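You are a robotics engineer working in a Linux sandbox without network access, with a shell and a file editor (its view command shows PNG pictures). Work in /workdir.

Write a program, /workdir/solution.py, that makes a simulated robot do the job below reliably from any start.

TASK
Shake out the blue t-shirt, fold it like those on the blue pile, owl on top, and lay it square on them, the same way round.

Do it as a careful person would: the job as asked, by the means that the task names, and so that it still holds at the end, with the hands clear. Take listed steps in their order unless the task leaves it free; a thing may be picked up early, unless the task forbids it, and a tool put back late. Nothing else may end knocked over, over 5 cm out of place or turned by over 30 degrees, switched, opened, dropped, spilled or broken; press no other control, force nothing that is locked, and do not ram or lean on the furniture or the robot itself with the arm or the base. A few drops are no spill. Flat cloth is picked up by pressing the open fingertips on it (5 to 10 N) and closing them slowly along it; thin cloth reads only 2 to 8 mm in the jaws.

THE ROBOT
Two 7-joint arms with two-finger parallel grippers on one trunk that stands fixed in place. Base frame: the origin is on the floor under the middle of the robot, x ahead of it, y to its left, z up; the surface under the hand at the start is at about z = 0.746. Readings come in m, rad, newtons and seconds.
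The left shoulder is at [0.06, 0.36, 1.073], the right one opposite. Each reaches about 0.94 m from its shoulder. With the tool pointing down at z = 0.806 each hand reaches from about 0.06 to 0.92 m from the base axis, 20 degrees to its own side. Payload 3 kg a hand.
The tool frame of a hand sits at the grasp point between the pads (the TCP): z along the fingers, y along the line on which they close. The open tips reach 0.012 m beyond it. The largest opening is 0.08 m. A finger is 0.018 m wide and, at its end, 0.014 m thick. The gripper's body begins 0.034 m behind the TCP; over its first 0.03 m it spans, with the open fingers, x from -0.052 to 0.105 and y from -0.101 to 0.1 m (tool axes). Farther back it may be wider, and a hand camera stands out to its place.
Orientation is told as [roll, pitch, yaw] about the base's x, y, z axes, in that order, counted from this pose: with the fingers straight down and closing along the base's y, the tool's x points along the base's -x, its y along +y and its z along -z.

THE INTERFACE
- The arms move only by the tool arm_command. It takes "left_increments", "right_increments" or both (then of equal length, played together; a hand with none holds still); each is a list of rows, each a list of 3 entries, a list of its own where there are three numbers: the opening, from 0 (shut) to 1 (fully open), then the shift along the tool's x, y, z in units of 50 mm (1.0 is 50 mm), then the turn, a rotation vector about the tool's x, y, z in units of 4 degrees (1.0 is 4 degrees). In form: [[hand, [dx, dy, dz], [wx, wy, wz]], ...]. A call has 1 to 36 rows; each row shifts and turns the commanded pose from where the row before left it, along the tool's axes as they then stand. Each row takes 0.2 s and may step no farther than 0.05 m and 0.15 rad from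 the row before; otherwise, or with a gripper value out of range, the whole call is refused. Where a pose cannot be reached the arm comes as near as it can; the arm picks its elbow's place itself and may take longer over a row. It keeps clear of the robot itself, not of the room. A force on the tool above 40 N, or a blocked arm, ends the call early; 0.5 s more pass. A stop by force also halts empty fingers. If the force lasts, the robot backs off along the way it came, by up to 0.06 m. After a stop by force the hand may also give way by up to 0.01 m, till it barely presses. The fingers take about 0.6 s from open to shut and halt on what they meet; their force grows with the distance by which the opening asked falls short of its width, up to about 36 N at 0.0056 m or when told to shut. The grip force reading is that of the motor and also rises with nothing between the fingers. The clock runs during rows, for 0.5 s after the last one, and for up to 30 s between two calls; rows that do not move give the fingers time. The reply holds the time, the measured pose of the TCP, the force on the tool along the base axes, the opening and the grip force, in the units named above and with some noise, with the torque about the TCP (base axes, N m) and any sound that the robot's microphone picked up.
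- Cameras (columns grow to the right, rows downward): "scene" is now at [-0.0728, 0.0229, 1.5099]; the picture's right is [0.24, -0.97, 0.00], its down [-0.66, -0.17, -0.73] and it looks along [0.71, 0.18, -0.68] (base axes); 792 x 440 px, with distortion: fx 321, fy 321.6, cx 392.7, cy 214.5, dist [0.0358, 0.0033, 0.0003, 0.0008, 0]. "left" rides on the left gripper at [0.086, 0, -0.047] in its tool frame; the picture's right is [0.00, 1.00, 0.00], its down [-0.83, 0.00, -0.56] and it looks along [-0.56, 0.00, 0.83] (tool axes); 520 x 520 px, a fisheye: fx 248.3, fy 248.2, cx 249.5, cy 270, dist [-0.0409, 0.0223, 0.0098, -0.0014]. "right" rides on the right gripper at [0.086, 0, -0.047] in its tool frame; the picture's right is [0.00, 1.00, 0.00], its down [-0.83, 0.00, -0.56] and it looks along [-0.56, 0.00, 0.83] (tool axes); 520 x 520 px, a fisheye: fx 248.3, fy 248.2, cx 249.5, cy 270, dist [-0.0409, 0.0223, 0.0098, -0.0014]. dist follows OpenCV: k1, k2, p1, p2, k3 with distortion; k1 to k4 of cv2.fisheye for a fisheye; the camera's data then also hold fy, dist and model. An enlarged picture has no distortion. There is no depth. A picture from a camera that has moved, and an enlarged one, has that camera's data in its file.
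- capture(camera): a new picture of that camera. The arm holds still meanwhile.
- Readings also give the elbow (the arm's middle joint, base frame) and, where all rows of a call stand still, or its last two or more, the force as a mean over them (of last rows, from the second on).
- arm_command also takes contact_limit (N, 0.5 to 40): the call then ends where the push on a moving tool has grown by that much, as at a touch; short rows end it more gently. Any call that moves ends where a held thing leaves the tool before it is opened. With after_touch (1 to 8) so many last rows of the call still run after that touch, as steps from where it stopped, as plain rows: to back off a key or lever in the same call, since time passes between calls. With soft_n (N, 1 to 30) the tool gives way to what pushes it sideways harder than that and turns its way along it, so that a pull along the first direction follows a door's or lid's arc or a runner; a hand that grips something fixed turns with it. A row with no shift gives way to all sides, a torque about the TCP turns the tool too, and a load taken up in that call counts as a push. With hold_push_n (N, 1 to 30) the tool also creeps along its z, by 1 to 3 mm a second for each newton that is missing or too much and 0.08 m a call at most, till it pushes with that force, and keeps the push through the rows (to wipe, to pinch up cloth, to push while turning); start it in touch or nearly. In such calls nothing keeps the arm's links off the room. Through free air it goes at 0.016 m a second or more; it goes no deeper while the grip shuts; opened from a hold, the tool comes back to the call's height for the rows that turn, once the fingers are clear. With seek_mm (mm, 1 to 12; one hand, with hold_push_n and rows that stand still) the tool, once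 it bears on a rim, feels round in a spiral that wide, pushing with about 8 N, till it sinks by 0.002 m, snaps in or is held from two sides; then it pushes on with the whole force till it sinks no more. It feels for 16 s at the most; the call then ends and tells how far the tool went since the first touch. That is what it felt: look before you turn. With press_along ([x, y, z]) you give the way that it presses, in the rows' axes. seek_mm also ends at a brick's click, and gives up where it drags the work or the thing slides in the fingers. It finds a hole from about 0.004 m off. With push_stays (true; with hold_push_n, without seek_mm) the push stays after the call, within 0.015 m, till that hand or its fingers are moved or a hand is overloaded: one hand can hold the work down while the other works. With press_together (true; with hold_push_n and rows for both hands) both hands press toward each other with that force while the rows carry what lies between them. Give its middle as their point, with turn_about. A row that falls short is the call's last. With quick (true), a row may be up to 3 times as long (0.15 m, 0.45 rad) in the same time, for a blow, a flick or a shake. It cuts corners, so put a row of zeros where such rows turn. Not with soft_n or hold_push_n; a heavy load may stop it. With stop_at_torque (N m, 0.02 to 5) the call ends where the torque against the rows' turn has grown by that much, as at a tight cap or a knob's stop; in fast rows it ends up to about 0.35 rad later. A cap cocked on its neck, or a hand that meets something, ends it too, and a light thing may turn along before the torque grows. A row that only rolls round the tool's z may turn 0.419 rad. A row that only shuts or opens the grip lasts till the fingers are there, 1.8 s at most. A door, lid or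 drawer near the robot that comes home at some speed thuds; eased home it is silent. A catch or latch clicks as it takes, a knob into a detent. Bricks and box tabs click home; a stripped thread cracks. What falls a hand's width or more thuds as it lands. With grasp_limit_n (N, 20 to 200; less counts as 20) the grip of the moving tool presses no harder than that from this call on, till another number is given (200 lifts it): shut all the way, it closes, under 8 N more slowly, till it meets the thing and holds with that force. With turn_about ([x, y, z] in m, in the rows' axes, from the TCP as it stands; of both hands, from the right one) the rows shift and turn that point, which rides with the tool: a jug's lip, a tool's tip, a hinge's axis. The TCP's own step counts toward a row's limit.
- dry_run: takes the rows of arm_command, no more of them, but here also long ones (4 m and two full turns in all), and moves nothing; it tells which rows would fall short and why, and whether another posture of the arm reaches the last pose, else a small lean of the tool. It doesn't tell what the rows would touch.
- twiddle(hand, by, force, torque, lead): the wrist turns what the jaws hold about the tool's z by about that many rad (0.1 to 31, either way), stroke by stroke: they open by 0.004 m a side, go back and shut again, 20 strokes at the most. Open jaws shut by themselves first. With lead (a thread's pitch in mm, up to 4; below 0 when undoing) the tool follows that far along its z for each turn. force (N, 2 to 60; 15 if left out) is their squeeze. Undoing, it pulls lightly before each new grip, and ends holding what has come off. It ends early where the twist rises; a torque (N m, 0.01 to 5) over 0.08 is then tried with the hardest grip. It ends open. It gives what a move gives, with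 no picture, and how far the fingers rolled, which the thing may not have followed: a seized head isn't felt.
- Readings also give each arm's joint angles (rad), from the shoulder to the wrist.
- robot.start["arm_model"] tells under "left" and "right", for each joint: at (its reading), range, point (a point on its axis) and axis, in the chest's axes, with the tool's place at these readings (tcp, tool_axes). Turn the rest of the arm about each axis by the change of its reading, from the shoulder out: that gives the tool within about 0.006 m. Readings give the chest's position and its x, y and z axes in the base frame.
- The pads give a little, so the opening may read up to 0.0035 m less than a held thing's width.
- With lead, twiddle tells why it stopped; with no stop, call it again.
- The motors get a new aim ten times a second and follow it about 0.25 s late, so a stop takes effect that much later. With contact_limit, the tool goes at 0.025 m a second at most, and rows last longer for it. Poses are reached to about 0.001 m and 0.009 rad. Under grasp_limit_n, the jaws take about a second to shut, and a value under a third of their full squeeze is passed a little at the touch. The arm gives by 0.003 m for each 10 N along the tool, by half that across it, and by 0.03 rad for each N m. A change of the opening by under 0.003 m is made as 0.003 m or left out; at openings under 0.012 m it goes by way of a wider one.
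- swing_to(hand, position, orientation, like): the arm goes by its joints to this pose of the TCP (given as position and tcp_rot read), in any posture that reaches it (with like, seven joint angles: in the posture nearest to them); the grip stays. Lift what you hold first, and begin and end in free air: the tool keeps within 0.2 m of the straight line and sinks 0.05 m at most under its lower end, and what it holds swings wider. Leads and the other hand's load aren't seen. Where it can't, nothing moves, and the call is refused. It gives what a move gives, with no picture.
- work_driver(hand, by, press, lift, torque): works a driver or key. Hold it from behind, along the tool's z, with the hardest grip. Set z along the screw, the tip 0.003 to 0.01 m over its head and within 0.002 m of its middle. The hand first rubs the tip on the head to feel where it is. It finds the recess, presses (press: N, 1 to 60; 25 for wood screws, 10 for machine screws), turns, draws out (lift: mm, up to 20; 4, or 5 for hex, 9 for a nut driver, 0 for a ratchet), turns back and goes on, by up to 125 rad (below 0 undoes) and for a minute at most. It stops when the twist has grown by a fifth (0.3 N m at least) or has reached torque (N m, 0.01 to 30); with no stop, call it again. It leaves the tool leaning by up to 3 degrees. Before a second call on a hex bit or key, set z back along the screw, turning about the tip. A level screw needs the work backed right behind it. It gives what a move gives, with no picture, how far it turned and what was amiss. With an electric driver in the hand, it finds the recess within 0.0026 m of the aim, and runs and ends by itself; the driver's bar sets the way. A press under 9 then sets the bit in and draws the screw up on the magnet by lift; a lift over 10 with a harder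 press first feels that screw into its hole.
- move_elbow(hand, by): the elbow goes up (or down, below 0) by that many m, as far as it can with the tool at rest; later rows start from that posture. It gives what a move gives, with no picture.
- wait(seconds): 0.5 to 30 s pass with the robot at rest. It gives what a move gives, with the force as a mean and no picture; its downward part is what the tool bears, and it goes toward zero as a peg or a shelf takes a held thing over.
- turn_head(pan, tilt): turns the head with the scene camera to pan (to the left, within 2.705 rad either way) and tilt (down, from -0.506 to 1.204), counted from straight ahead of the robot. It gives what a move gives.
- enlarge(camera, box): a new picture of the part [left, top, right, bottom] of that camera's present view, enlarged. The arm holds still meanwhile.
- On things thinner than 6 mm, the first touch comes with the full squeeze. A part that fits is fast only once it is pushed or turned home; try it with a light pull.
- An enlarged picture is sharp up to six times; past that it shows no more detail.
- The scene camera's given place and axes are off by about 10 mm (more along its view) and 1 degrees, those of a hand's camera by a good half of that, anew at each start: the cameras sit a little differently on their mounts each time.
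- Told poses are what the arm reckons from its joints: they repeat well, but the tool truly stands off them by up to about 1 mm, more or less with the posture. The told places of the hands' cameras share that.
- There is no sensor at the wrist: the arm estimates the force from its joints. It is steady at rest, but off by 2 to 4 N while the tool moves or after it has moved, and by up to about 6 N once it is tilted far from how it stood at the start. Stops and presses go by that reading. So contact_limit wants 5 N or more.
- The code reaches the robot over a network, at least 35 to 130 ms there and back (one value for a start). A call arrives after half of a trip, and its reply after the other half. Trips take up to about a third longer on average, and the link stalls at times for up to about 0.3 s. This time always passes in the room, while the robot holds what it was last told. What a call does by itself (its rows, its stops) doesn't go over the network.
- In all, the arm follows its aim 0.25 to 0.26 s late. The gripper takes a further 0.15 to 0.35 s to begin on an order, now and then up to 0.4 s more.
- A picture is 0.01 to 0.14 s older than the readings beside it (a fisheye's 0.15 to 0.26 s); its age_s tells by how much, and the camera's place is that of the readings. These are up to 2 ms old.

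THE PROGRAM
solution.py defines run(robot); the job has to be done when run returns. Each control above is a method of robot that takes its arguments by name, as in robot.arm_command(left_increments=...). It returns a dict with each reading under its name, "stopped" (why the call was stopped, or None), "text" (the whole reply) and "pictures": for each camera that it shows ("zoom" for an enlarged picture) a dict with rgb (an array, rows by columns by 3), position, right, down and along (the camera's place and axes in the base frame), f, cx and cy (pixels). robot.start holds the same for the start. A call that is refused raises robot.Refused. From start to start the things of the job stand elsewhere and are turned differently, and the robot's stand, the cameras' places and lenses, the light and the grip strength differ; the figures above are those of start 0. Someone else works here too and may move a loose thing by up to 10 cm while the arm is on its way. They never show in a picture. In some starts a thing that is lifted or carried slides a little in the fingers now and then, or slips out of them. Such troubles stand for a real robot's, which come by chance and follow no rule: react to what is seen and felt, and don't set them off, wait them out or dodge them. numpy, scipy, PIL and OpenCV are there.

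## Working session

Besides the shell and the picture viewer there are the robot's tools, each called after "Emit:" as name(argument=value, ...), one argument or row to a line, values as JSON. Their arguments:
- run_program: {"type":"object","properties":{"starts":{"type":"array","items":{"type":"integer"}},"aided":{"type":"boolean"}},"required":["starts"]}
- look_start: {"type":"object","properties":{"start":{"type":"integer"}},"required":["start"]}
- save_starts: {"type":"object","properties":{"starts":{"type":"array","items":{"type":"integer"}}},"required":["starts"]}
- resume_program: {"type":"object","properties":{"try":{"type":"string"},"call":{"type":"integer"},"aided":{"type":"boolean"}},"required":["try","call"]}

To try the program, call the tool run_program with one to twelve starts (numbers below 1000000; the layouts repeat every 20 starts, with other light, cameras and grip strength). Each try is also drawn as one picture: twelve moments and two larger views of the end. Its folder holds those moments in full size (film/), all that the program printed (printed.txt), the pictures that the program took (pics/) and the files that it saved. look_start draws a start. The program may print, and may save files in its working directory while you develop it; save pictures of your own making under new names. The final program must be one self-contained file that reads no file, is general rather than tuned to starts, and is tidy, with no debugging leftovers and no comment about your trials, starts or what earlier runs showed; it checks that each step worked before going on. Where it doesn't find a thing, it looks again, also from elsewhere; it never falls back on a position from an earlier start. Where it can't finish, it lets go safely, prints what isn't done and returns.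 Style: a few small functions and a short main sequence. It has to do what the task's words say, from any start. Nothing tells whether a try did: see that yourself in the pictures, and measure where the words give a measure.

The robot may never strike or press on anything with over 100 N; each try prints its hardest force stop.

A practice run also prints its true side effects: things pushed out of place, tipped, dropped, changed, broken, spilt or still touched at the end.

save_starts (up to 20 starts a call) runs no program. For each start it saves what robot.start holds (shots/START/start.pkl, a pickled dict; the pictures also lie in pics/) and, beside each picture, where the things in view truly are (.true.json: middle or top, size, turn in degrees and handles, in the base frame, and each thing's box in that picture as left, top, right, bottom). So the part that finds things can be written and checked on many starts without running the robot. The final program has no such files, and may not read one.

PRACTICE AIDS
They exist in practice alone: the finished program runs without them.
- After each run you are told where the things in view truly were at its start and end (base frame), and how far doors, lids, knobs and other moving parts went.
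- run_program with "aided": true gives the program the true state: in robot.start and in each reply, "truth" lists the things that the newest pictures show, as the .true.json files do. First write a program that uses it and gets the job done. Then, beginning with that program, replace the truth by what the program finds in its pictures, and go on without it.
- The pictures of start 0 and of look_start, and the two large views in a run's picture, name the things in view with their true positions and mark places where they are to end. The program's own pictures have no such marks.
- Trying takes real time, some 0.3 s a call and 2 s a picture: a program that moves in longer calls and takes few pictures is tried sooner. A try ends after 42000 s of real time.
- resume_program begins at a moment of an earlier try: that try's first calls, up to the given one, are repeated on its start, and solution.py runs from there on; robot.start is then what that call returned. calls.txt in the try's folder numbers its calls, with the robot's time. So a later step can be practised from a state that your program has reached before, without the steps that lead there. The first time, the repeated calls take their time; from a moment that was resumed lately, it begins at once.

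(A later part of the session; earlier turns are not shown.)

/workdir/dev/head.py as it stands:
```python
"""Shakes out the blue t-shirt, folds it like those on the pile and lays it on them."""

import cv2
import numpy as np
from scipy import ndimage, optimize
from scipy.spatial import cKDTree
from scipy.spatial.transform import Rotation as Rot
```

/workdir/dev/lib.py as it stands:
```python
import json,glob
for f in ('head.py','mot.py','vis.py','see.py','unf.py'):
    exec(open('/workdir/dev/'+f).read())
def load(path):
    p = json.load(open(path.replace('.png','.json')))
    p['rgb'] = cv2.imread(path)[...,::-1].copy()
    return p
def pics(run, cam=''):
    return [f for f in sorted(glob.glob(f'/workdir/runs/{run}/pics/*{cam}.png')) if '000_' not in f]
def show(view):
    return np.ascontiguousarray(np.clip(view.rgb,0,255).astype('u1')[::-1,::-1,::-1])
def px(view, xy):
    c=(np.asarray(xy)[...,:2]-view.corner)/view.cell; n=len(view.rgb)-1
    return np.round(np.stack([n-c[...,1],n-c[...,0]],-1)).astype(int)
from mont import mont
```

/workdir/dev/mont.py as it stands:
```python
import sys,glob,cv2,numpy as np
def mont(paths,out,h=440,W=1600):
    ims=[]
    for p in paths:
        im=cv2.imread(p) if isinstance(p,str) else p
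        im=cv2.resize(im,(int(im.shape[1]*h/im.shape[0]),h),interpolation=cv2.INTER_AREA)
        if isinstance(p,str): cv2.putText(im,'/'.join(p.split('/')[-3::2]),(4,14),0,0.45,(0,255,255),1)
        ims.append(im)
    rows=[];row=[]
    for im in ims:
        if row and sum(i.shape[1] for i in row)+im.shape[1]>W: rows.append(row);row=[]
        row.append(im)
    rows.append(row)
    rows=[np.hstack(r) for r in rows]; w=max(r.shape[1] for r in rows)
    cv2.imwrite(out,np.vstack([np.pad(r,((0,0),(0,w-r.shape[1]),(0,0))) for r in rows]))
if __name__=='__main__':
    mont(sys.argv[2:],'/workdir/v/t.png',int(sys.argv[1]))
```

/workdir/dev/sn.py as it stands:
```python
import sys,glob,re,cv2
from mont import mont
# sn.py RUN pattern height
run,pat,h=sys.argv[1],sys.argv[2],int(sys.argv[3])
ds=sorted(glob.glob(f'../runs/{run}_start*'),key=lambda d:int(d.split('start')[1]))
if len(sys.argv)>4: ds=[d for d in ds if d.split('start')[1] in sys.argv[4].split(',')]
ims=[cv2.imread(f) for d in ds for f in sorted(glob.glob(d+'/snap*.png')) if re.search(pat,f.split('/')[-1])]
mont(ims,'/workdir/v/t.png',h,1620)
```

Emit:
run_program(
  starts=[60,61,62,63,64,65,66,67,68,69,70,71],
  aided=true,
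)

```text
start 60: the program ran to its end; ended at 291 s after 136 calls; force stops 0; side effects: none; picture: runs/020_start60/film.png
truly, at the start (base frame, m): blue t-shirt middle [0.692, 0.244, 0.774], its own corners (two of the hem, then the upper outer ends) [[0.616, 0.222, 0.743], [0.684, 0.246, 0.743], [0.762, 0.159, 0.743], [0.621, 0.306, 0.743]], the middle of its top edge [0.779, 0.24, 0.747], 20% lying open; blue album page middle [0.612, -0.055, 0.756], turned -90.0 degrees; yellow album page middle [0.7, -0.055, 0.756], turned -90.0 degrees; purple album page middle [0.524, -0.055, 0.756], turned -90.0 degrees; spacer strip middle [0.662, -0.15, 0.755], turned -90.0 degrees; spacer strip middle [0.662, -0.2, 0.755], turned -90.0 degrees; spacer strip middle [0.662, -0.25, 0.755], turned -90.0 degrees; album back cover middle [0.552, -0.25, 0.767], turned -90.0 degrees; album leaflet middle [0.913, -0.25, 0.873], turned -90.0 degrees
truly, at the end (base frame, m): blue t-shirt middle [0.4, 0.858, 0.798], its own corners (two of the hem, then the upper outer ends) [[0.464, 0.887, 0.795], [0.454, 0.85, 0.796], [0.379, 0.787, 0.804], [0.391, 0.919, 0.793]], the middle of its top edge [0.512, 0.855, 0.785], 26% lying open; folded blue t-shirt middle [0.418, 0.876, 0.773], turned -89.0 degrees; folded blue t-shirt middle [0.428, 0.88, 0.752], turned -92.0 degrees; album back cover middle [0.552, -0.25, 0.767], turned -90.0 degrees; yellow napkin middle [0.662, 0.833, 0.766], its own corners [[0.688, 0.93, 0.768], [0.655, 0.828, 0.742], [0.716, 0.734, 0.742], [0.728, 0.899, 0.742]], 29% lying open; spacer strip middle [0.662, -0.25, 0.755], turned -90.0 degrees; spacer strip middle [0.662, -0.2, 0.755], turned -90.0 degrees; purple album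 page middle [0.524, -0.055, 0.756], turned -90.0 degrees; spacer strip middle [0.662, -0.15, 0.755], turned -90.0 degrees

start 61: the program ran to its end; ended at 293 s after 132 calls; force stops 0; side effects: none; picture: runs/020_start61/film.png
truly, at the start (base frame, m): blue t-shirt middle [0.709, 0.25, 0.774], its own corners (two of the hem, then the upper outer ends) [[0.632, 0.228, 0.743], [0.701, 0.252, 0.743], [0.779, 0.164, 0.743], [0.638, 0.313, 0.743]], the middle of its top edge [0.796, 0.246, 0.747], 20% lying open; purple album page middle [0.524, -0.055, 0.756], turned -90.0 degrees; blue album page middle [0.612, -0.055, 0.756], turned -90.0 degrees; yellow album page middle [0.7, -0.055, 0.756], turned -90.0 degrees; spacer strip middle [0.662, -0.15, 0.755], turned -90.0 degrees; spacer strip middle [0.662, -0.2, 0.755], turned -90.0 degrees; album back cover middle [0.552, -0.25, 0.767], turned -90.0 degrees; spacer strip middle [0.662, -0.25, 0.755], turned -90.0 degrees
truly, at the end (base frame, m): blue t-shirt middle [0.4, 0.869, 0.796], its own corners (two of the hem, then the upper outer ends) [[0.481, 0.906, 0.792], [0.459, 0.811, 0.794], [0.402, 0.773, 0.798], [0.387, 0.939, 0.793]], the middle of its top edge [0.518, 0.886, 0.787], 29% lying open; folded blue t-shirt middle [0.418, 0.877, 0.773], turned -90.0 degrees; folded blue t-shirt middle [0.428, 0.88, 0.752], turned -92.0 degrees; album back cover middle [0.552, -0.25, 0.767], turned -90.0 degrees; yellow napkin middle [0.662, 0.834, 0.766], its own corners [[0.687, 0.93, 0.768], [0.654, 0.829, 0.742], [0.716, 0.734, 0.742], [0.728, 0.9, 0.742]], 29% lying open; spacer strip middle [0.662, -0.25, 0.755], turned -90.0 degrees; spacer strip middle [0.662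, -0.2, 0.755], turned -90.0 degrees; purple album page middle [0.524, -0.055, 0.756], turned -90.0 degrees; spacer strip middle [0.662, -0.15, 0.755], turned -90.0 degrees

start 62: the program ran to its end; ended at 284 s after 128 calls; force stops 0; side effects: none; picture: runs/020_start62/film.png
truly, at the start (base frame, m): blue t-shirt middle [0.707, 0.176, 0.774], its own corners (two of the hem, then the upper outer ends) [[0.632, 0.15, 0.743], [0.7, 0.178, 0.743], [0.782, 0.095, 0.743], [0.633, 0.235, 0.743]], the middle of its top edge [0.794, 0.177, 0.747], 21% lying open; blue album page middle [0.612, -0.155, 0.756], turned -90.0 degrees; yellow album page middle [0.7, -0.155, 0.756], turned -90.0 degrees; purple album page middle [0.524, -0.155, 0.756], turned -90.0 degrees; spacer strip middle [0.662, -0.25, 0.755], turned -90.0 degrees; spacer strip middle [0.662, -0.3, 0.755], turned -90.0 degrees; spacer strip middle [0.662, -0.35, 0.755], turned -90.0 degrees; album back cover middle [0.552, -0.35, 0.767], turned -90.0 degrees; album leaflet middle [0.913, -0.35, 0.873], turned -90.0 degrees
truly, at the end (base frame, m): blue t-shirt middle [0.399, 0.713, 0.782], its own corners (two of the hem, then the upper outer ends) [[0.499, 0.661, 0.745], [0.424, 0.649, 0.755], [0.371, 0.595, 0.762], [0.411, 0.84, 0.786]], the middle of its top edge [0.508, 0.763, 0.786], 32% lying open; folded blue t-shirt middle [0.418, 0.778, 0.773], turned -90.0 degrees; album back cover middle [0.552, -0.35, 0.767], turned -90.0 degrees; purple album page middle [0.524, -0.155, 0.756], turned -90.0 degrees; yellow napkin middle [0.662, 0.734, 0.766], its own corners [[0.687, 0.83, 0.768], [0.654, 0.729, 0.742], [0.716, 0.634, 0.742], [0.728, 0.8, 0.742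]], 29% lying open; spacer strip middle [0.662, -0.35, 0.755], turned -90.0 degrees; spacer strip middle [0.662, -0.3, 0.755], turned -90.0 degrees; spacer strip middle [0.662, -0.25, 0.755], turned -90.0 degrees; blue album page middle [0.612, -0.155, 0.756], turned -90.0 degrees; yellow album page middle [0.7, -0.155, 0.756], turned -90.0 degrees

start 63: the program ran to its end; ended at 280 s after 132 calls; force stops 0; side effects: none; picture: runs/020_start63/film.png
truly, at the start (base frame, m): blue t-shirt middle [0.691, -0.021, 0.774], its own corners (two of the hem, then the upper outer ends) [[0.613, -0.037, 0.743], [0.683, -0.018, 0.743], [0.754, -0.111, 0.743], [0.625, 0.047, 0.743]], the middle of its top edge [0.777, -0.031, 0.747], 20% lying open; purple album page middle [0.574, -0.305, 0.756], turned -90.0 degrees; blue album page middle [0.662, -0.305, 0.756], turned -90.0 degrees; yellow album page middle [0.75, -0.305, 0.756], turned -90.0 degrees; spacer strip middle [0.712, -0.4, 0.755], turned -90.0 degrees; spacer strip middle [0.712, -0.45, 0.755], turned -90.0 degrees; album back cover middle [0.602, -0.5, 0.767], turned -90.0 degrees; spacer strip middle [0.712, -0.5, 0.755], turned -90.0 degrees
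truly, at the end (base frame, m): blue t-shirt middle [0.445, 0.609, 0.792], its own corners (two of the hem, then the upper outer ends) [[0.527, 0.63, 0.795], [0.527, 0.576, 0.795], [0.411, 0.589, 0.79], [0.443, 0.646, 0.794]], the middle of its top edge [0.56, 0.6, 0.785], 26% lying open; folded blue t-shirt middle [0.467, 0.653, 0.773], turned -94.0 degrees; folded blue t-shirt middle [0.478, 0.636, 0.752], turned -93.0 degrees; purple album page middle [0.574, -0.305, 0.756], turned -90.0 degrees; album back cover middle [0.602, -0.5, 0.767], turned -90.0 degrees; blue album page middle [0.662, -0.305, 0.756], turned -90.0 degrees; yellow napkin middle [0.712, 0.584, 0.766], its own corners [[0.737, 0.68, 0.768], [0.704, 0.579, 0.742], [0.766, 0.484, 0.742], [0.778, 0.65, 0.742]], 29% lying open; spacer strip middle [0.712, -0.4, 0.755], turned -90.0 degrees; spacer strip middle [0.712, -0.45, 0.755], turned -90.0 degrees; spacer strip middle [0.712, -0.5, 0.755], turned -90.0 degrees; yellow album page middle [0.75, -0.305, 0.756], turned -90.0 degrees

start 64: the program ran to its end; ended at 222 s after 118 calls; force stops 2, the hardest at 66 N; side effects: none; picture: runs/020_start64/film.png
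truly, at the start (base frame, m): blue t-shirt middle [0.684, 0.168, 0.774], its own corners (two of the hem, then the upper outer ends) [[0.613, 0.134, 0.743], [0.677, 0.169, 0.743], [0.767, 0.095, 0.743], [0.605, 0.219, 0.743]], the middle of its top edge [0.771, 0.178, 0.747], 20% lying open; purple album page middle [0.524, -0.155, 0.756], turned -90.0 degrees; blue album page middle [0.612, -0.155, 0.756], turned -90.0 degrees; yellow album page middle [0.7, -0.155, 0.756], turned -90.0 degrees; spacer strip middle [0.662, -0.25, 0.755], turned -90.0 degrees; spacer strip middle [0.662, -0.3, 0.755], turned -90.0 degrees; album back cover middle [0.552, -0.35, 0.767], turned -90.0 degrees; spacer strip middle [0.662, -0.35, 0.755], turned -90.0 degrees
truly, at the end (base frame, m): blue t-shirt middle [0.53, 0.178, 0.751], its own corners (two of the hem, then the upper outer ends) [[0.738, 0.211, 0.769], [0.719, 0.146, 0.755], [0.443, 0.16, 0.759], [0.433, 0.225, 0.756]], the middle of its top edge [0.345, 0.204, 0.746], 47% lying open; purple album page middle [0.524, -0.155, 0.756], turned -90.0 degrees; blue album page middle [0.612, -0.155, 0.756], turned -90.0 degrees
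Not done: the hands didn't get through with the shirt

start 65: the program ran to its end; ended at 276 s after 129 calls; force stops 0; side effects: none; picture: runs/020_start65/film.png
truly, at the start (base frame, m): blue t-shirt middle [0.683, 0.06, 0.774], its own corners (two of the hem, then the upper outer ends) [[0.604, 0.054, 0.743], [0.676, 0.064, 0.743], [0.735, -0.037, 0.743], [0.626, 0.136, 0.743]], the middle of its top edge [0.767, 0.04, 0.747], 21% lying open; blue album page middle [0.612, -0.255, 0.756], turned -90.0 degrees; purple album page middle [0.524, -0.255, 0.756], turned -90.0 degrees; yellow album page middle [0.7, -0.255, 0.756], turned -90.0 degrees; spacer strip middle [0.662, -0.35, 0.755], turned -90.0 degrees; spacer strip middle [0.662, -0.4, 0.755], turned -90.0 degrees; album back cover middle [0.552, -0.45, 0.767], turned -90.0 degrees; spacer strip middle [0.662, -0.45, 0.755], turned -90.0 degrees; album leaflet middle [0.913, -0.45, 0.873], turned -90.0 degrees; yellow napkin middle [0.662, 0.633, 0.766], its own corners [[0.688, 0.73, 0.768], [0.655, 0.628, 0.742], [0.716, 0.534, 0.742], [0.728, 0.699, 0.742]], 29% lying open
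truly, at the end (base frame, m): blue t-shirt middle [0.404, 0.663, 0.798], its own corners (two of the hem, then the upper outer ends) [[0.484, 0.684, 0.794], [0.457, 0.652, 0.792], [0.427, 0.636, 0.801], [0.384, 0.73, 0.793]], the middle of its top edge [0.517, 0.677, 0.785], 27% lying open; folded blue t-shirt middle [0.419, 0.676, 0.773], turned -89.0 degrees; folded blue t-shirt middle [0.429, 0.679, 0.752], turned -92.0 degrees; purple album page middle [0.524, -0.255, 0.756], turned -90.0 degrees; album back cover middle [0.552, -0.45, 0.767], turned -90.0 degrees; blue album page middle [0.612, -0.255, 0.756], turned -90.0 degrees; yellow napkin middle [0.662, 0.633, 0.766], its own corners [[0.688, 0.73, 0.768], [0.655, 0.628, 0.742], [0.716, 0.534, 0.742], [0.728, 0.699, 0.742]], 29% lying open; spacer strip middle [0.662, -0.35, 0.755], turned -90.0 degrees; spacer strip middle [0.662, -0.4, 0.755], turned -90.0 degrees; spacer strip middle [0.662, -0.45, 0.755], turned -90.0 degrees; yellow album page middle [0.7, -0.255, 0.756], turned -90.0 degrees

start 66: the program ran to its end; ended at 298 s after 137 calls; force stops 0; side effects: none; picture: runs/020_start66/film.png
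truly, at the start (base frame, m): blue t-shirt middle [0.728, 0.149, 0.774], its own corners (two of the hem, then the upper outer ends) [[0.649, 0.153, 0.743], [0.722, 0.153, 0.743], [0.767, 0.046, 0.743], [0.682, 0.231, 0.743]], the middle of its top edge [0.809, 0.117, 0.747], 21% lying open; blue album page middle [0.612, -0.155, 0.756], turned -90.0 degrees; yellow album page middle [0.7, -0.155, 0.756], turned -90.0 degrees; spacer strip middle [0.662, -0.25, 0.755], turned -90.0 degrees; purple album page middle [0.524, -0.155, 0.756], turned -90.0 degrees; spacer strip middle [0.662, -0.3, 0.755], turned -90.0 degrees; spacer strip middle [0.662, -0.35, 0.755], turned -90.0 degrees; album back cover middle [0.552, -0.35, 0.767], turned -90.0 degrees; album leaflet middle [0.913, -0.35, 0.873], turned -90.0 degrees
truly, at the end (base frame, m): blue t-shirt middle [0.399, 0.764, 0.798], its own corners (two of the hem, then the upper outer ends) [[0.486, 0.796, 0.786], [0.444, 0.741, 0.79], [0.402, 0.666, 0.801], [0.385, 0.83, 0.796]], the middle of its top edge [0.506, 0.778, 0.787], 26% lying open; folded blue t-shirt middle [0.419, 0.776, 0.773], turned -90.0 degrees; folded blue t-shirt middle [0.429, 0.779, 0.752], turned -92.0 degrees; album back cover middle [0.552, -0.35, 0.767], turned -90.0 degrees; purple album page middle [0.524, -0.155, 0.756], turned -90.0 degrees; yellow napkin middle [0.662, 0.733, 0.766], its own corners [[0.688, 0.83, 0.768], [0.655, 0.728, 0.742], [0.716, 0.634, 0.742], [0.728, 0.799, 0.742]], 29% lying open; spacer strip middle [0.662, -0.35, 0.755], turned -90.0 degrees; spacer strip middle [0.662, -0.3, 0.755], turned -90.0 degrees; spacer strip middle [0.662, -0.25, 0.755], turned -90.0 degrees; blue album page middle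 [0.612, -0.155, 0.756], turned -90.0 degrees; yellow album page middle [0.7, -0.155, 0.756], turned -90.0 degrees

start 67: the program ran to its end; ended at 299 s after 138 calls; force stops 0; side effects: none; picture: runs/020_start67/film.png
truly, at the start (base frame, m): blue t-shirt middle [0.676, 0.015, 0.774], its own corners (two of the hem, then the upper outer ends) [[0.597, 0.012, 0.743], [0.669, 0.019, 0.743], [0.724, -0.084, 0.743], [0.622, 0.093, 0.743]], the middle of its top edge [0.76, -0.009, 0.747], 20% lying open; purple album page middle [0.524, -0.305, 0.756], turned -90.0 degrees; blue album page middle [0.612, -0.305, 0.756], turned -90.0 degrees; yellow album page middle [0.7, -0.305, 0.756], turned -90.0 degrees; spacer strip middle [0.662, -0.4, 0.755], turned -90.0 degrees; spacer strip middle [0.662, -0.45, 0.755], turned -90.0 degrees; album back cover middle [0.552, -0.5, 0.767], turned -90.0 degrees; spacer strip middle [0.662, -0.5, 0.755], turned -90.0 degrees
truly, at the end (base frame, m): blue t-shirt middle [0.399, 0.608, 0.797], its own corners (two of the hem, then the upper outer ends) [[0.495, 0.606, 0.797], [0.484, 0.581, 0.792], [0.421, 0.577, 0.794], [0.375, 0.65, 0.798]], the middle of its top edge [0.511, 0.624, 0.797], 27% lying open; folded blue t-shirt middle [0.419, 0.62, 0.773], turned -89.0 degrees; folded blue t-shirt middle [0.429, 0.624, 0.752], turned -91.0 degrees; purple album page middle [0.524, -0.305, 0.756], turned -90.0 degrees; album back cover middle [0.552, -0.5, 0.767], turned -90.0 degrees; blue album page middle [0.612, -0.305, 0.756], turned -90.0 degrees; yellow napkin middle [0.662, 0.583, 0.766], its own corners [[0.688, 0.68, 0.768], [0.655, 0.578, 0.742], [0.716, 0.484, 0.742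], [0.728, 0.649, 0.742]], 29% lying open; spacer strip middle [0.662, -0.4, 0.755], turned -90.0 degrees; spacer strip middle [0.662, -0.45, 0.755], turned -90.0 degrees; spacer strip middle [0.662, -0.5, 0.755], turned -90.0 degrees; yellow album page middle [0.7, -0.305, 0.756], turned -90.0 degrees

start 68: the program ran to its end; ended at 283 s after 123 calls; force stops 0; side effects: none; picture: runs/020_start68/film.png
truly, at the start (base frame, m): blue t-shirt middle [0.668, 0.059, 0.774], its own corners (two of the hem, then the upper outer ends) [[0.589, 0.053, 0.743], [0.661, 0.063, 0.743], [0.719, -0.038, 0.743], [0.611, 0.135, 0.743]], the middle of its top edge [0.752, 0.039, 0.747], 21% lying open; blue album page middle [0.612, -0.255, 0.756], turned -90.0 degrees; purple album page middle [0.524, -0.255, 0.756], turned -90.0 degrees; yellow album page middle [0.7, -0.255, 0.756], turned -90.0 degrees; spacer strip middle [0.662, -0.35, 0.755], turned -90.0 degrees; spacer strip middle [0.662, -0.4, 0.755], turned -90.0 degrees; album back cover middle [0.552, -0.45, 0.767], turned -90.0 degrees; spacer strip middle [0.662, -0.45, 0.755], turned -90.0 degrees; album leaflet middle [0.913, -0.45, 0.873], turned -90.0 degrees
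truly, at the end (base frame, m): blue t-shirt middle [0.401, 0.661, 0.798], its own corners (two of the hem, then the upper outer ends) [[0.493, 0.693, 0.796], [0.439, 0.663, 0.794], [0.411, 0.594, 0.802], [0.412, 0.716, 0.799]], the middle of its top edge [0.509, 0.666, 0.785], 27% lying open; folded blue t-shirt middle [0.419, 0.674, 0.773], turned -90.0 degrees; folded blue t-shirt middle [0.429, 0.677, 0.752], turned -92.0 degrees; purple album page middle [0.524, -0.255, 0.756], turned -90.0 degrees; album back cover middle [0.552, -0.45, 0.767], turned -90.0 degrees; blue album page middle [0.612, -0.255, 0.756], turned -90.0 degrees; yellow napkin middle [0.662, 0.633, 0.766], its own corners [[0.688, 0.73, 0.768], [0.655, 0.628, 0.742], [0.716, 0.534, 0.742], [0.728, 0.699, 0.742]], 29% lying open; spacer strip middle [0.662, -0.35, 0.755], turned -90.0 degrees; spacer strip middle [0.662, -0.4, 0.755], turned -90.0 degrees; spacer strip middle [0.662, -0.45, 0.755], turned -90.0 degrees; yellow album page middle [0.7, -0.255, 0.756], turned -90.0 degrees

start 69: the program ran to its end; ended at 288 s after 138 calls; force stops 0; side effects: none; picture: runs/020_start69/film.png
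truly, at the start (base frame, m): blue t-shirt middle [0.676, 0.074, 0.774], its own corners (two of the hem, then the upper outer ends) [[0.597, 0.078, 0.743], [0.67, 0.079, 0.743], [0.715, -0.029, 0.743], [0.629, 0.156, 0.743]], the middle of its top edge [0.757, 0.043, 0.747], 20% lying open; purple album page middle [0.524, -0.255, 0.756], turned -90.0 degrees; blue album page middle [0.612, -0.255, 0.756], turned -90.0 degrees; yellow album page middle [0.7, -0.255, 0.756], turned -90.0 degrees; spacer strip middle [0.662, -0.35, 0.755], turned -90.0 degrees; spacer strip middle [0.662, -0.4, 0.755], turned -90.0 degrees; album back cover middle [0.552, -0.45, 0.767], turned -90.0 degrees; spacer strip middle [0.662, -0.45, 0.755], turned -90.0 degrees
truly, at the end (base frame, m): blue t-shirt middle [0.402, 0.655, 0.798], its own corners (two of the hem, then the upper outer ends) [[0.453, 0.67, 0.803], [0.449, 0.642, 0.796], [0.426, 0.589, 0.797], [0.409, 0.715, 0.793]], the middle of its top edge [0.515, 0.675, 0.785], 26% lying open; folded blue t-shirt middle [0.419, 0.671, 0.773], turned -89.0 degrees; folded blue t-shirt middle [0.429, 0.675, 0.752], turned -91.0 degrees; purple album page middle [0.524, -0.255, 0.756], turned -90.0 degrees; album back cover middle [0.552, -0.45, 0.767], turned -90.0 degrees; blue album page middle [0.612, -0.255, 0.756], turned -90.0 degrees; yellow napkin middle [0.662, 0.634, 0.766], its own corners [[0.687, 0.73, 0.768], [0.654, 0.629, 0.742], [0.716, 0.534, 0.742], [0.728, 0.7, 0.742]], 29% lying open; spacer strip middle [0.662, -0.35, 0.755], turned -90.0 degrees; spacer strip middle [0.662, -0.4, 0.755], turned -90.0 degrees; spacer strip middle [0.662, -0.45, 0.755], turned -90.0 degrees; yellow album page middle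 [0.7, -0.255, 0.756], turned -90.0 degrees

start 70: the program ran to its end; ended at 287 s after 132 calls; force stops 0; side effects: none; picture: runs/020_start70/film.png
truly, at the start (base frame, m): blue t-shirt middle [0.679, 0.018, 0.774], its own corners (two of the hem, then the upper outer ends) [[0.6, 0.013, 0.743], [0.672, 0.022, 0.743], [0.73, -0.08, 0.743], [0.623, 0.095, 0.743]], the middle of its top edge [0.763, -0.003, 0.747], 21% lying open; blue album page middle [0.612, -0.305, 0.756], turned -90.0 degrees; purple album page middle [0.524, -0.305, 0.756], turned -90.0 degrees; spacer strip middle [0.662, -0.4, 0.755], turned -90.0 degrees; spacer strip middle [0.662, -0.45, 0.755], turned -90.0 degrees; yellow album page middle [0.7, -0.305, 0.756], turned -90.0 degrees; spacer strip middle [0.662, -0.5, 0.755], turned -90.0 degrees; album back cover middle [0.552, -0.5, 0.767], turned -90.0 degrees; album leaflet middle [0.913, -0.5, 0.873], turned -90.0 degrees
truly, at the end (base frame, m): blue t-shirt middle [0.399, 0.614, 0.799], its own corners (two of the hem, then the upper outer ends) [[0.423, 0.671, 0.795], [0.429, 0.554, 0.796], [0.423, 0.54, 0.8], [0.391, 0.667, 0.796]], the middle of its top edge [0.505, 0.623, 0.785], 27% lying open; folded blue t-shirt middle [0.419, 0.623, 0.773], turned -89.0 degrees; folded blue t-shirt middle [0.429, 0.627, 0.752], turned -92.0 degrees; purple album page middle [0.524, -0.305, 0.756], turned -90.0 degrees; album back cover middle [0.552, -0.5, 0.767], turned -90.0 degrees; blue album page middle [0.612, -0.305, 0.756], turned -90.0 degrees; yellow napkin middle [0.662, 0.583, 0.766], its own corners [[0.688, 0.68, 0.768], [0.655, 0.578, 0.742], [0.716, 0.484, 0.742], [0.728,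 0.649, 0.742]], 29% lying open; spacer strip middle [0.662, -0.4, 0.755], turned -90.0 degrees; spacer strip middle [0.662, -0.45, 0.755], turned -90.0 degrees; spacer strip middle [0.662, -0.5, 0.755], turned -90.0 degrees; yellow album page middle [0.7, -0.305, 0.756], turned -90.0 degrees

start 71: the program ran to its end; ended at 275 s after 128 calls; force stops 0; side effects: none; picture: runs/020_start71/film.png
truly, at the start (base frame, m): blue t-shirt middle [0.724, 0.138, 0.774], its own corners (two of the hem, then the upper outer ends) [[0.646, 0.152, 0.743], [0.718, 0.143, 0.743], [0.748, 0.03, 0.743], [0.689, 0.225, 0.743]], the middle of its top edge [0.8, 0.096, 0.747], 20% lying open; blue album page middle [0.612, -0.155, 0.756], turned -90.0 degrees; purple album page middle [0.524, -0.155, 0.756], turned -90.0 degrees; spacer strip middle [0.662, -0.25, 0.755], turned -90.0 degrees; yellow album page middle [0.7, -0.155, 0.756], turned -90.0 degrees; spacer strip middle [0.662, -0.3, 0.755], turned -90.0 degrees; spacer strip middle [0.662, -0.35, 0.755], turned -90.0 degrees; album back cover middle [0.552, -0.35, 0.767], turned -90.0 degrees; album leaflet middle [0.913, -0.35, 0.873], turned -90.0 degrees
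truly, at the end (base frame, m): blue t-shirt middle [0.395, 0.714, 0.781], its own corners (two of the hem, then the upper outer ends) [[0.436, 0.619, 0.751], [0.433, 0.586, 0.754], [0.391, 0.67, 0.767], [0.404, 0.745, 0.793]], the middle of its top edge [0.504, 0.745, 0.79], 32% lying open; folded blue t-shirt middle [0.419, 0.788, 0.773], turned -94.0 degrees; folded blue t-shirt middle [0.428, 0.778, 0.752], turned -93.0 degrees; album back cover middle [0.552, -0.35, 0.767], turned -90.0 degrees; purple album page middle [0.524, -0.155, 0.756], turned -90.0 degrees; yellow napkin middle [0.662, 0.734, 0.766], its own corners [[0.687, 0.83, 0.768], [0.654, 0.729, 0.742], [0.716, 0.634, 0.742], [0.728, 0.8, 0.742]], 29% lying open; spacer strip middle [0.662, -0.35, 0.755], turned -90.0 degrees; spacer strip middle [0.662, -0.3, 0.755], turned -90.0 degrees; spacer strip middle [0.662, -0.25, 0.755], turned -90.0 degrees; blue album page middle [0.612, -0.155, 0.756], turned -90.0 degrees; yellow album page middle [0.7, -0.155, 0.756], turned -90.0 degrees
```

```bash
cd /workdir/dev; python3 sn.py 020 'strip|cross|dragged|end' 200
```

```text
(no output)
```

View /workdir/v/t.png

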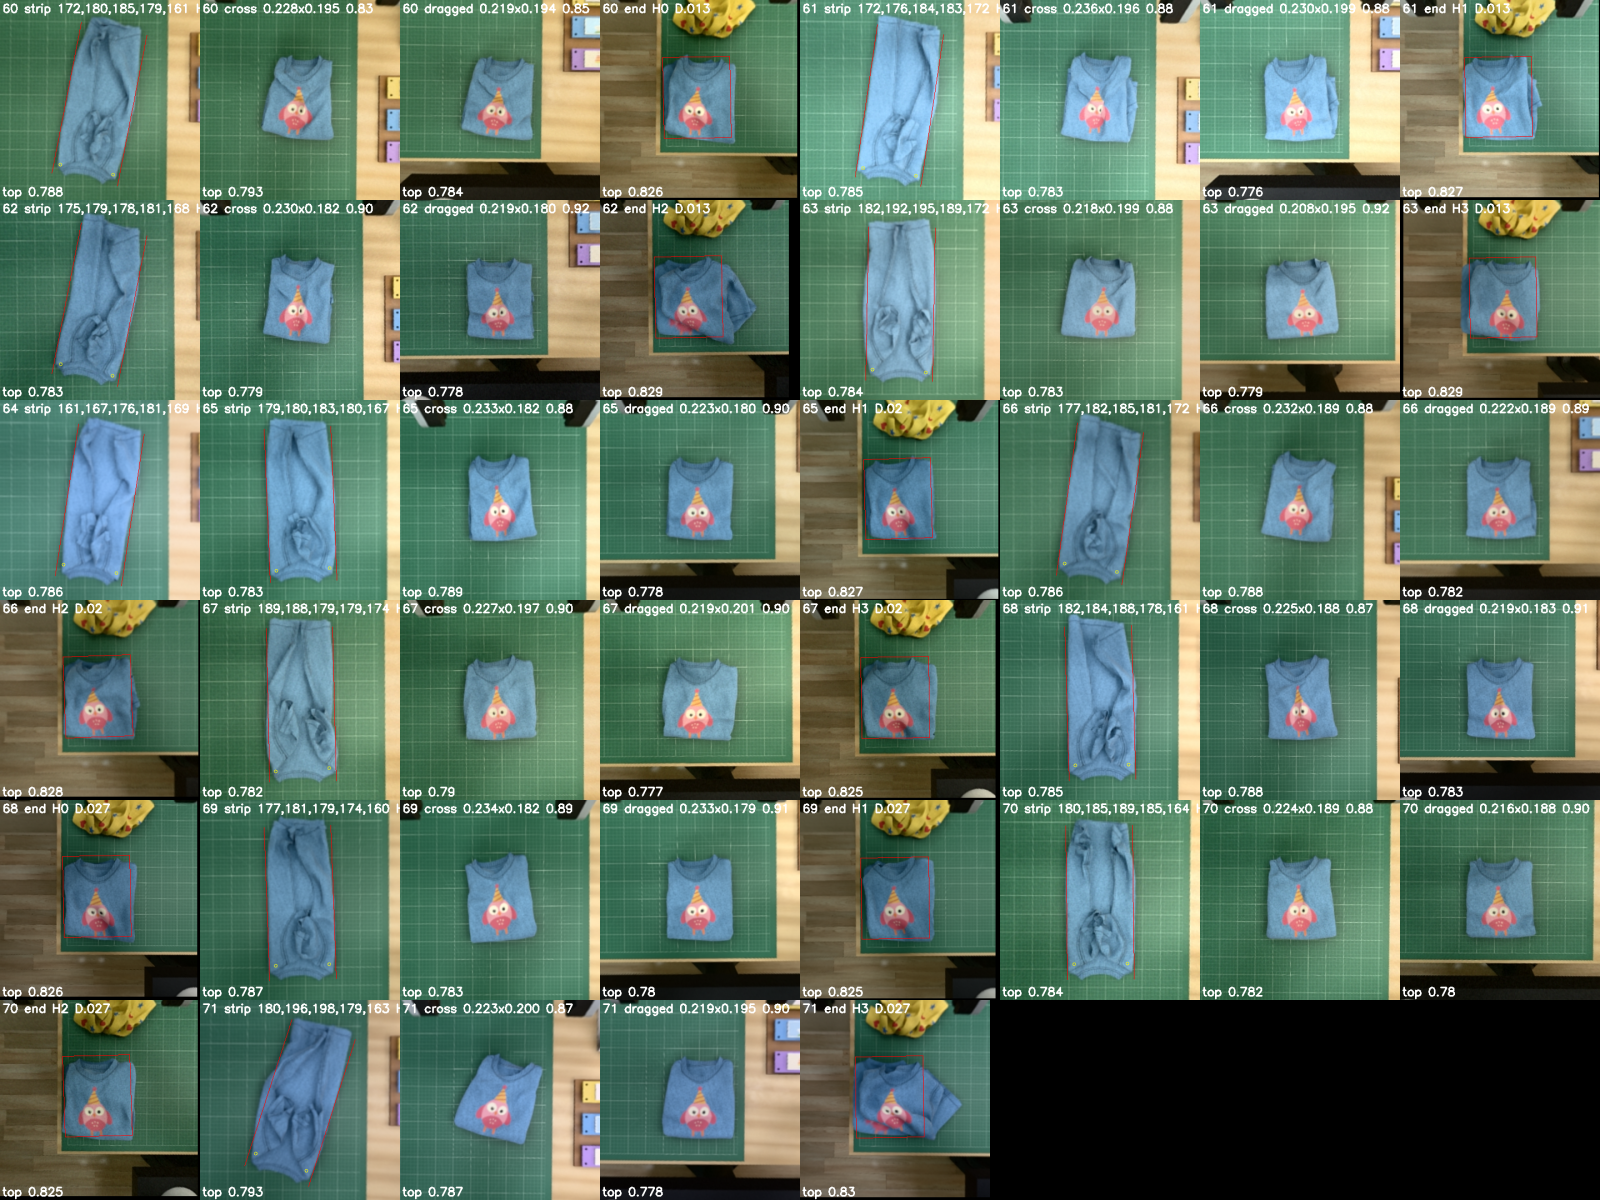

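```bash
cd /workdir/dev; for d in ../runs/020_start*; do echo "$(basename $d): $(grep -E '^grab|MISS' $d/log.txt | tr -d 'grab[]' | tr '\n' '|')"; done; grep -B8 -A2 TROUBLE ../runs/020_start64/log.txt | cut -c1-250; python3 sn.py 020 'end' 400
```

```text
020_start60:  3.4| 4.1, 3.1| 3.4, 3.4| 3.7| 3.4| 3.1| 3.4| 7.5, 6.8| 5.1, 7.8| 8.5|
020_start61:  4.3| 6.3, 3.8| 3.2, 2.7| 3.6| 3.4| 3.1| 4.3, 7.0| 7.4, 7.6| 8.8|
020_start62:  4.5| 6.7, 3.4| 3.6, 3.1| 2.5| 4.2| 3.1| 3.9, 4.2| 7.3, 9.8| 8.1|
020_start63:  4.3, 3.6| 3.6, 4.4| 2.6| 3.1| 2.6| 2.7| 3.9, 4.1| 8.8, 7.7| 7.5|
020_start64:  4.5| 6.3, 2.7| 3.2, 4.1| 3.1| 2.3| 4.5| 4.0| 8.3, 21.8|
020_start65:  4.3, 3.2| 3.1, 3.4| 6.7| 2.9| 3.2| 2.9| 5.4, 7.0| 6.3, 7.4| 8.3|
020_start66:  4.7| 4.3, 3.1| 3.1, 3.1| 3.1| 3.5| 2.7| 3.1| 6.2, 4.7| 7.8, 7.4| 7.8|
020_start67:  4.8, 5.2| 3.6, 3.8| 2.4| 4.0| 2.6| 3.8| 8.8, 7.6| 7.0, 7.0| 7.2|
020_start68:  4.4, 5.9| 3.2, 3.4| 6.8| 7.8| 3.4| 8.0, 6.3| 7.4, 7.0| 8.7|
020_start69:  4.3, 3.2| 3.2, 3.4| 3.4| 2.3| 3.4| 4.0| 5.2, 5.6| 6.8, 7.7| 5.9|
020_start70:  4.3, 4.6| 3.7, 2.4| 3.4| 2.4| 3.2| 6.0| 7.7, 8.0| 7.0, 7.3| 5.8|
020_start71:  4.4, 3.1| 3.1, 3.1| 2.4| 3.3| 2.2| 3.1| 6.6, 7.7| 8.1, 6.4| 6.8|
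[101 arm 2s t=198]  l:0.583,0.370,0.976 -1.15,-0.00,0.01 F-0,-0,0 w79.9 e1.39 q-0.4,0.1,0.4 r:0.523,-0.025,0.975 0.85,0.00,0.00 F0,1,-0 w45.2 e1.37 q0.2,0.2,0.4
[102 arm 5s t=202]  l:0.379,0.271,0.767 -1.72,0.03,-0.15 F1,0,2 w44.8 e1.35 q-0.3,0.3,0.6 r:0.356,0.130,0.767 1.42,0.07,0.14 F-0,1,0 w45.2 e1.28 q0.7,0.6,0.3
[103 arm 15s t=204]  l:0.379,0.271,0.761 -1.72,0.03,-0.15 F1,1,1 w44.8 e1.34 q-0.3,0.4,0.6 r:0.357,0.131,0.758 1.42,0.07,0.14 F-1,0,2 w45.2 e1.28 q0.7,0.6,0.3
[104 arm 15s t=205]  l:0.379,0.271,0.757 -1.72,0.03,-0.15 F1,0,3 w44.8 e1.34 q-0.3,0.4,0.6 r:0.357,0.131,0.757 1.42,0.08,0.14 F-1,-2,7 w45.2 e1.28 q0.7,0.6,0.3
[105 arm 18s t=207]  l:0.379,0.271,0.757 -1.72,0.03,-0.15 F1,-1,8 w44.8 e1.34 q-0.3,0.4,0.6 r:0.357,0.131,0.757 1.42,0.08,0.14 F-2,-2,8 w45.2 e1.28 q0.7,0.6,0.2
[106 arm 15s t=208] stopped in row 1 (left hand): the force on the tool passed its limit at 66 N (the readings are from after the stop); the commanded l:0.380,0.271,0.759 -1.72,0.03,-0.16 F2,1,5 w8.3 e1.34 q-0.3,0.4,0.6 r:0.359,0.132,0.758 1.41,0.08,
grab [8.3, 21.8]
[107 arm 8s t=209] stopped in row 1 (left hand): the arm was blocked (arm near the other arm); the commanded pose is now the measured one l:0.379,0.270,0.760 -1.72,0.03,-0.16 F1,1,4 w7.7 e1.34 q-0.3,0.4,0.6 r:0.358,0.132,0.759 1.41,0.08,0.14 F-0,0,0 
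TROUBLE the hands didn't get through with the shirt
[108 arm 9s t=209]  l:0.379,0.270,0.759 -1.72,0.03,-0.16 F0,1,5 w7.7 e1.34 q-0.3,0.4,0.6 r:0.358,0.132,0.759 1.41,0.08,0.14 F-0,1,1 w6.1 e1.28 q0.7,0.6,0.2
[109 arm 22s t=211]  l:0.380,0.270,0.759 -1.72,0.03,-0.16 F0,0,1 w44.5 e1.34 q-0.3,0.4,0.6 r:0.358,0.132,0.759 1.41,0.08,0.14 F-0,1,0 w45.2 e1.28 q0.7,0.6,0.2
```

View /workdir/v/t.png

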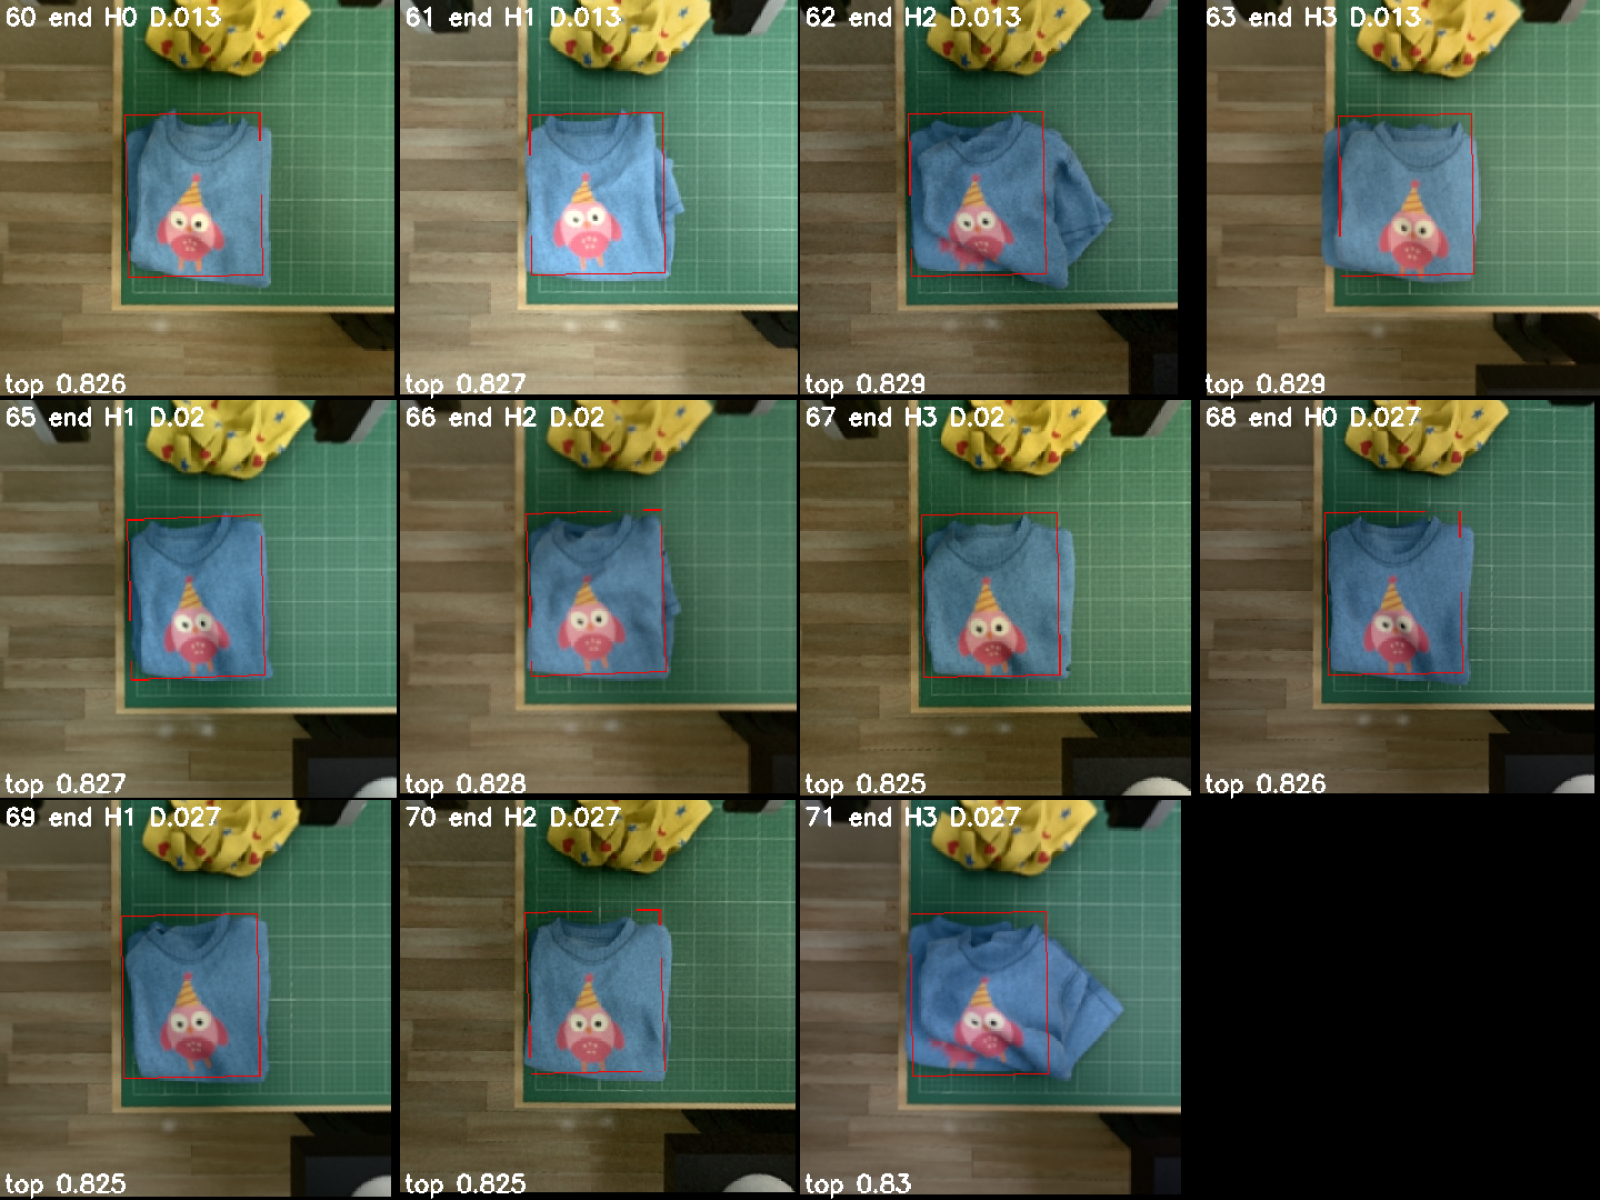

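```bash
cd /workdir/dev
grep -H "passed its limit" ../runs/01[2346]_*/log.txt ../runs/020*/log.txt | sed 's/..\/runs\///; s/stopped in row//; s/the force on the tool passed its limit//; s/(the readings.*commanded//' | cut -c1-170; cat > t7.py <<'EOF'
from lib import *
import sys,os
ims=[]
for d in sorted(glob.glob(f'../runs/{sys.argv[1]}_start*')):
    f=pics(os.path.basename(d),'left')[-1]
    im=cv2.imread(f)[110:400,70:450].copy(); cv2.putText(im,d[-3:],(4,22),0,0.7,(255,255,255),2); ims.append(im)
mont(ims,'/workdir/v/t.png',300,1620)
EOF
python3 t7.py 020; for s in 62 71 61 66 63 69; do echo $s; grep -A8 "snap.*dragged" ../runs/020_start$s/log.txt | grep -v "^ *T" | cut -c1-110 | tail -5; done
```

```text
013_start20/log.txt:[7 arm 2s t=13]  5 (left hand):  at 40 N  l:0.425,0.417,0.754 0.00,-0.00,-0.00 F2,1,0 w39.9 e1.34
016_start37/log.txt:[97 arm 10s t=202]  4 (left hand):  at 49 N  l:0.378,0.267,0.758 -1.73,0.07,-0.16 F-1,-2,2 w23.4 e1.34 r:0.354,0.128,0.758 1.42,0.11,0.13 F-0,-2,2 w22
016_start38/log.txt:[110 arm 9s t=228]  3 (left hand):  at 48 N  l:0.350,0.243,0.758 -1.66,0.08,-0.15 F2,-0,2 w31.2 e1.33 r:0.334,0.102,0.758 1.48,0.10,0.14 F1,-0,0 w28.7
016_start38/log.txt:[122 arm 11s t=253]  4 (left hand):  at 48 N  l:0.350,0.241,0.758 -1.67,0.08,-0.16 F0,1,6 w29.1 e1.33 r:0.336,0.100,0.758 1.48,0.11,0.14 F2,-0,0 w25.5
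016_start38/log.txt:[137 arm 14s t=277]  4 (left hand):  at 78 N  l:0.351,0.241,0.758 -1.66,0.08,-0.16 F-0,0,1 w26.4 e1.33 r:0.337,0.100,0.758 1.48,0.11,0.14 F0,0,-0 w24.
016_start42/log.txt:[129 arm 8s t=275]  3 (left hand):  at 40 N  l:0.367,0.271,0.758 -1.77,0.06,-0.16 F0,-0,2 w28.8 e1.34 r:0.338,0.131,0.758 1.38,0.12,0.13 F0,-1,0 w28.8
016_start44/log.txt:[102 arm 9s t=204]  3 (left hand):  at 48 N  l:0.355,0.273,0.758 -1.70,0.08,-0.16 F0,3,1 w32.4 e1.34 r:0.335,0.132,0.758 1.45,0.11,0.14 F1,1,1 w28.8 e
016_start45/log.txt:[7 arm 1s t=11]  3 (left hand):  at 40 N  l:0.439,0.235,0.755 0.00,0.00,0.00 F2,0,2 w40.0 e1.34
020_start64/log.txt:[7 arm 1s t=12]  3 (left hand):  at 40 N  l:0.422,0.327,0.755 0.00,-0.00,-0.00 F1,-0,2 w40.0 e1.34 q0.1,0.3,0.0
020_start64/log.txt:[106 arm 15s t=208]  1 (left hand):  at 66 N  l:0.380,0.271,0.759 -1.72,0.03,-0.16 F2,1,5 w8.3 e1.34 q-0.3,0.4,0.6 r:0.359,0.132,0.758 1.41,0.08,0.14 
62
[117 arm 27s t=255]  l:0.391,0.196,0.760 -0.00,0.00,-0.15 F1,2,7 w54.3 e1.34 q0.2,0.4,0.3
[118 arm 42s t=257]  l:0.392,0.177,0.762 0.00,0.00,-0.14 F0,2,11 w14.0 e1.34 q0.3,0.4,0.3
[119 arm 90s t=263]  l:0.392,0.175,0.763 0.00,0.00,-0.15 F1,-1,12 w8.1 e1.34 q0.3,0.4,0.3
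grab [8.1]
[120 arm 50s t=267]  l:0.408,0.551,0.791 0.01,-0.00,-0.15 F1,0,1 w6.2 e1.36 q-0.2,0.3,-0.2
71
[117 arm 23s t=248]  l:0.411,0.198,0.760 -0.00,-0.00,-0.15 F0,1,8 w54.8 e1.34 q0.2,0.4,0.3
[118 arm 34s t=250]  l:0.411,0.178,0.762 -0.01,0.00,-0.16 F0,2,11 w12.1 e1.34 q0.2,0.4,0.3
[119 arm 93s t=256]  l:0.411,0.177,0.762 -0.01,0.01,-0.16 F1,-2,11 w6.8 e1.34 q0.2,0.4,0.3
grab [6.8]
[120 arm 49s t=260]  l:0.404,0.550,0.793 0.02,-0.00,-0.15 F2,-1,-2 w6.4 e1.36 q-0.3,0.2,-0.1
61
[121 arm 20s t=265]  l:0.401,0.306,0.761 0.03,-0.00,-0.15 F-2,2,5 w54.9 e1.35 q-0.2,0.3,0.4
[122 arm 30s t=267]  l:0.402,0.286,0.763 0.03,0.00,-0.15 F0,4,10 w14.4 e1.35 q-0.1,0.3,0.4
[123 arm 88s t=272]  l:0.403,0.286,0.763 0.04,0.00,-0.15 F1,2,9 w8.8 e1.35 q-0.1,0.3,0.4
grab [8.8]
[124 arm 60s t=277]  l:0.408,0.651,0.792 0.01,-0.00,-0.15 F-1,-0,-0 w7.6 e1.34 q-0.5,0.4,-0.1
66
[127 arm 31s t=276]  l:0.410,0.180,0.763 -0.01,0.00,-0.15 F0,3,12 w12.9 e1.34 q0.3,0.4,0.3
[128 arm 24s t=278]  l:0.410,0.180,0.763 -0.01,0.00,-0.16 F1,2,12 w7.8 e1.34 q0.3,0.4,0.3
grab [7.8]
[129 arm 63s t=282]  l:0.413,0.547,0.791 0.03,-0.00,-0.14 F2,1,-3 w7.4 e1.36 q-0.3,0.3,-0.1
[130 arm 47s t=286]  l:0.404,0.830,0.810 0.04,0.00,0.00 F-0,-2,5 w7.4 e1.30 q-0.6,0.6,-0.4
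63
[120 arm 21s t=252]  l:0.452,0.188,0.760 0.07,0.01,-0.14 F-1,0,5 w55.1 e1.33 q0.3,0.4,0.2
[121 arm 22s t=253]  l:0.452,0.188,0.760 0.08,0.01,-0.14 F-2,-0,8 w54.7 e1.33 q0.3,0.4,0.2
[122 arm 31s t=255]  l:0.453,0.169,0.761 0.07,0.01,-0.15 F-2,1,8 w14.5 e1.33 q0.3,0.4,0.2
[123 arm 81s t=261]  l:0.454,0.167,0.761 0.07,0.01,-0.15 F1,0,9 w7.5 e1.33 q0.3,0.4,0.2
grab [7.5]
69
[126 arm 20s t=260]  l:0.403,0.180,0.762 0.01,0.00,-0.15 F-1,1,4 w54.7 e1.34 q0.1,0.4,0.4
[127 arm 18s t=261]  l:0.403,0.180,0.760 0.01,0.00,-0.15 F-2,0,7 w54.7 e1.34 q0.1,0.4,0.4
[128 arm 37s t=264] stopped in row 7 (left hand): the held thing left the tool; the commanded pose is now the 
[129 arm 87s t=269]  l:0.405,0.160,0.765 0.02,0.01,-0.15 F-2,0,6 w5.9 e1.34 q0.2,0.4,0.3
grab [5.9]
```

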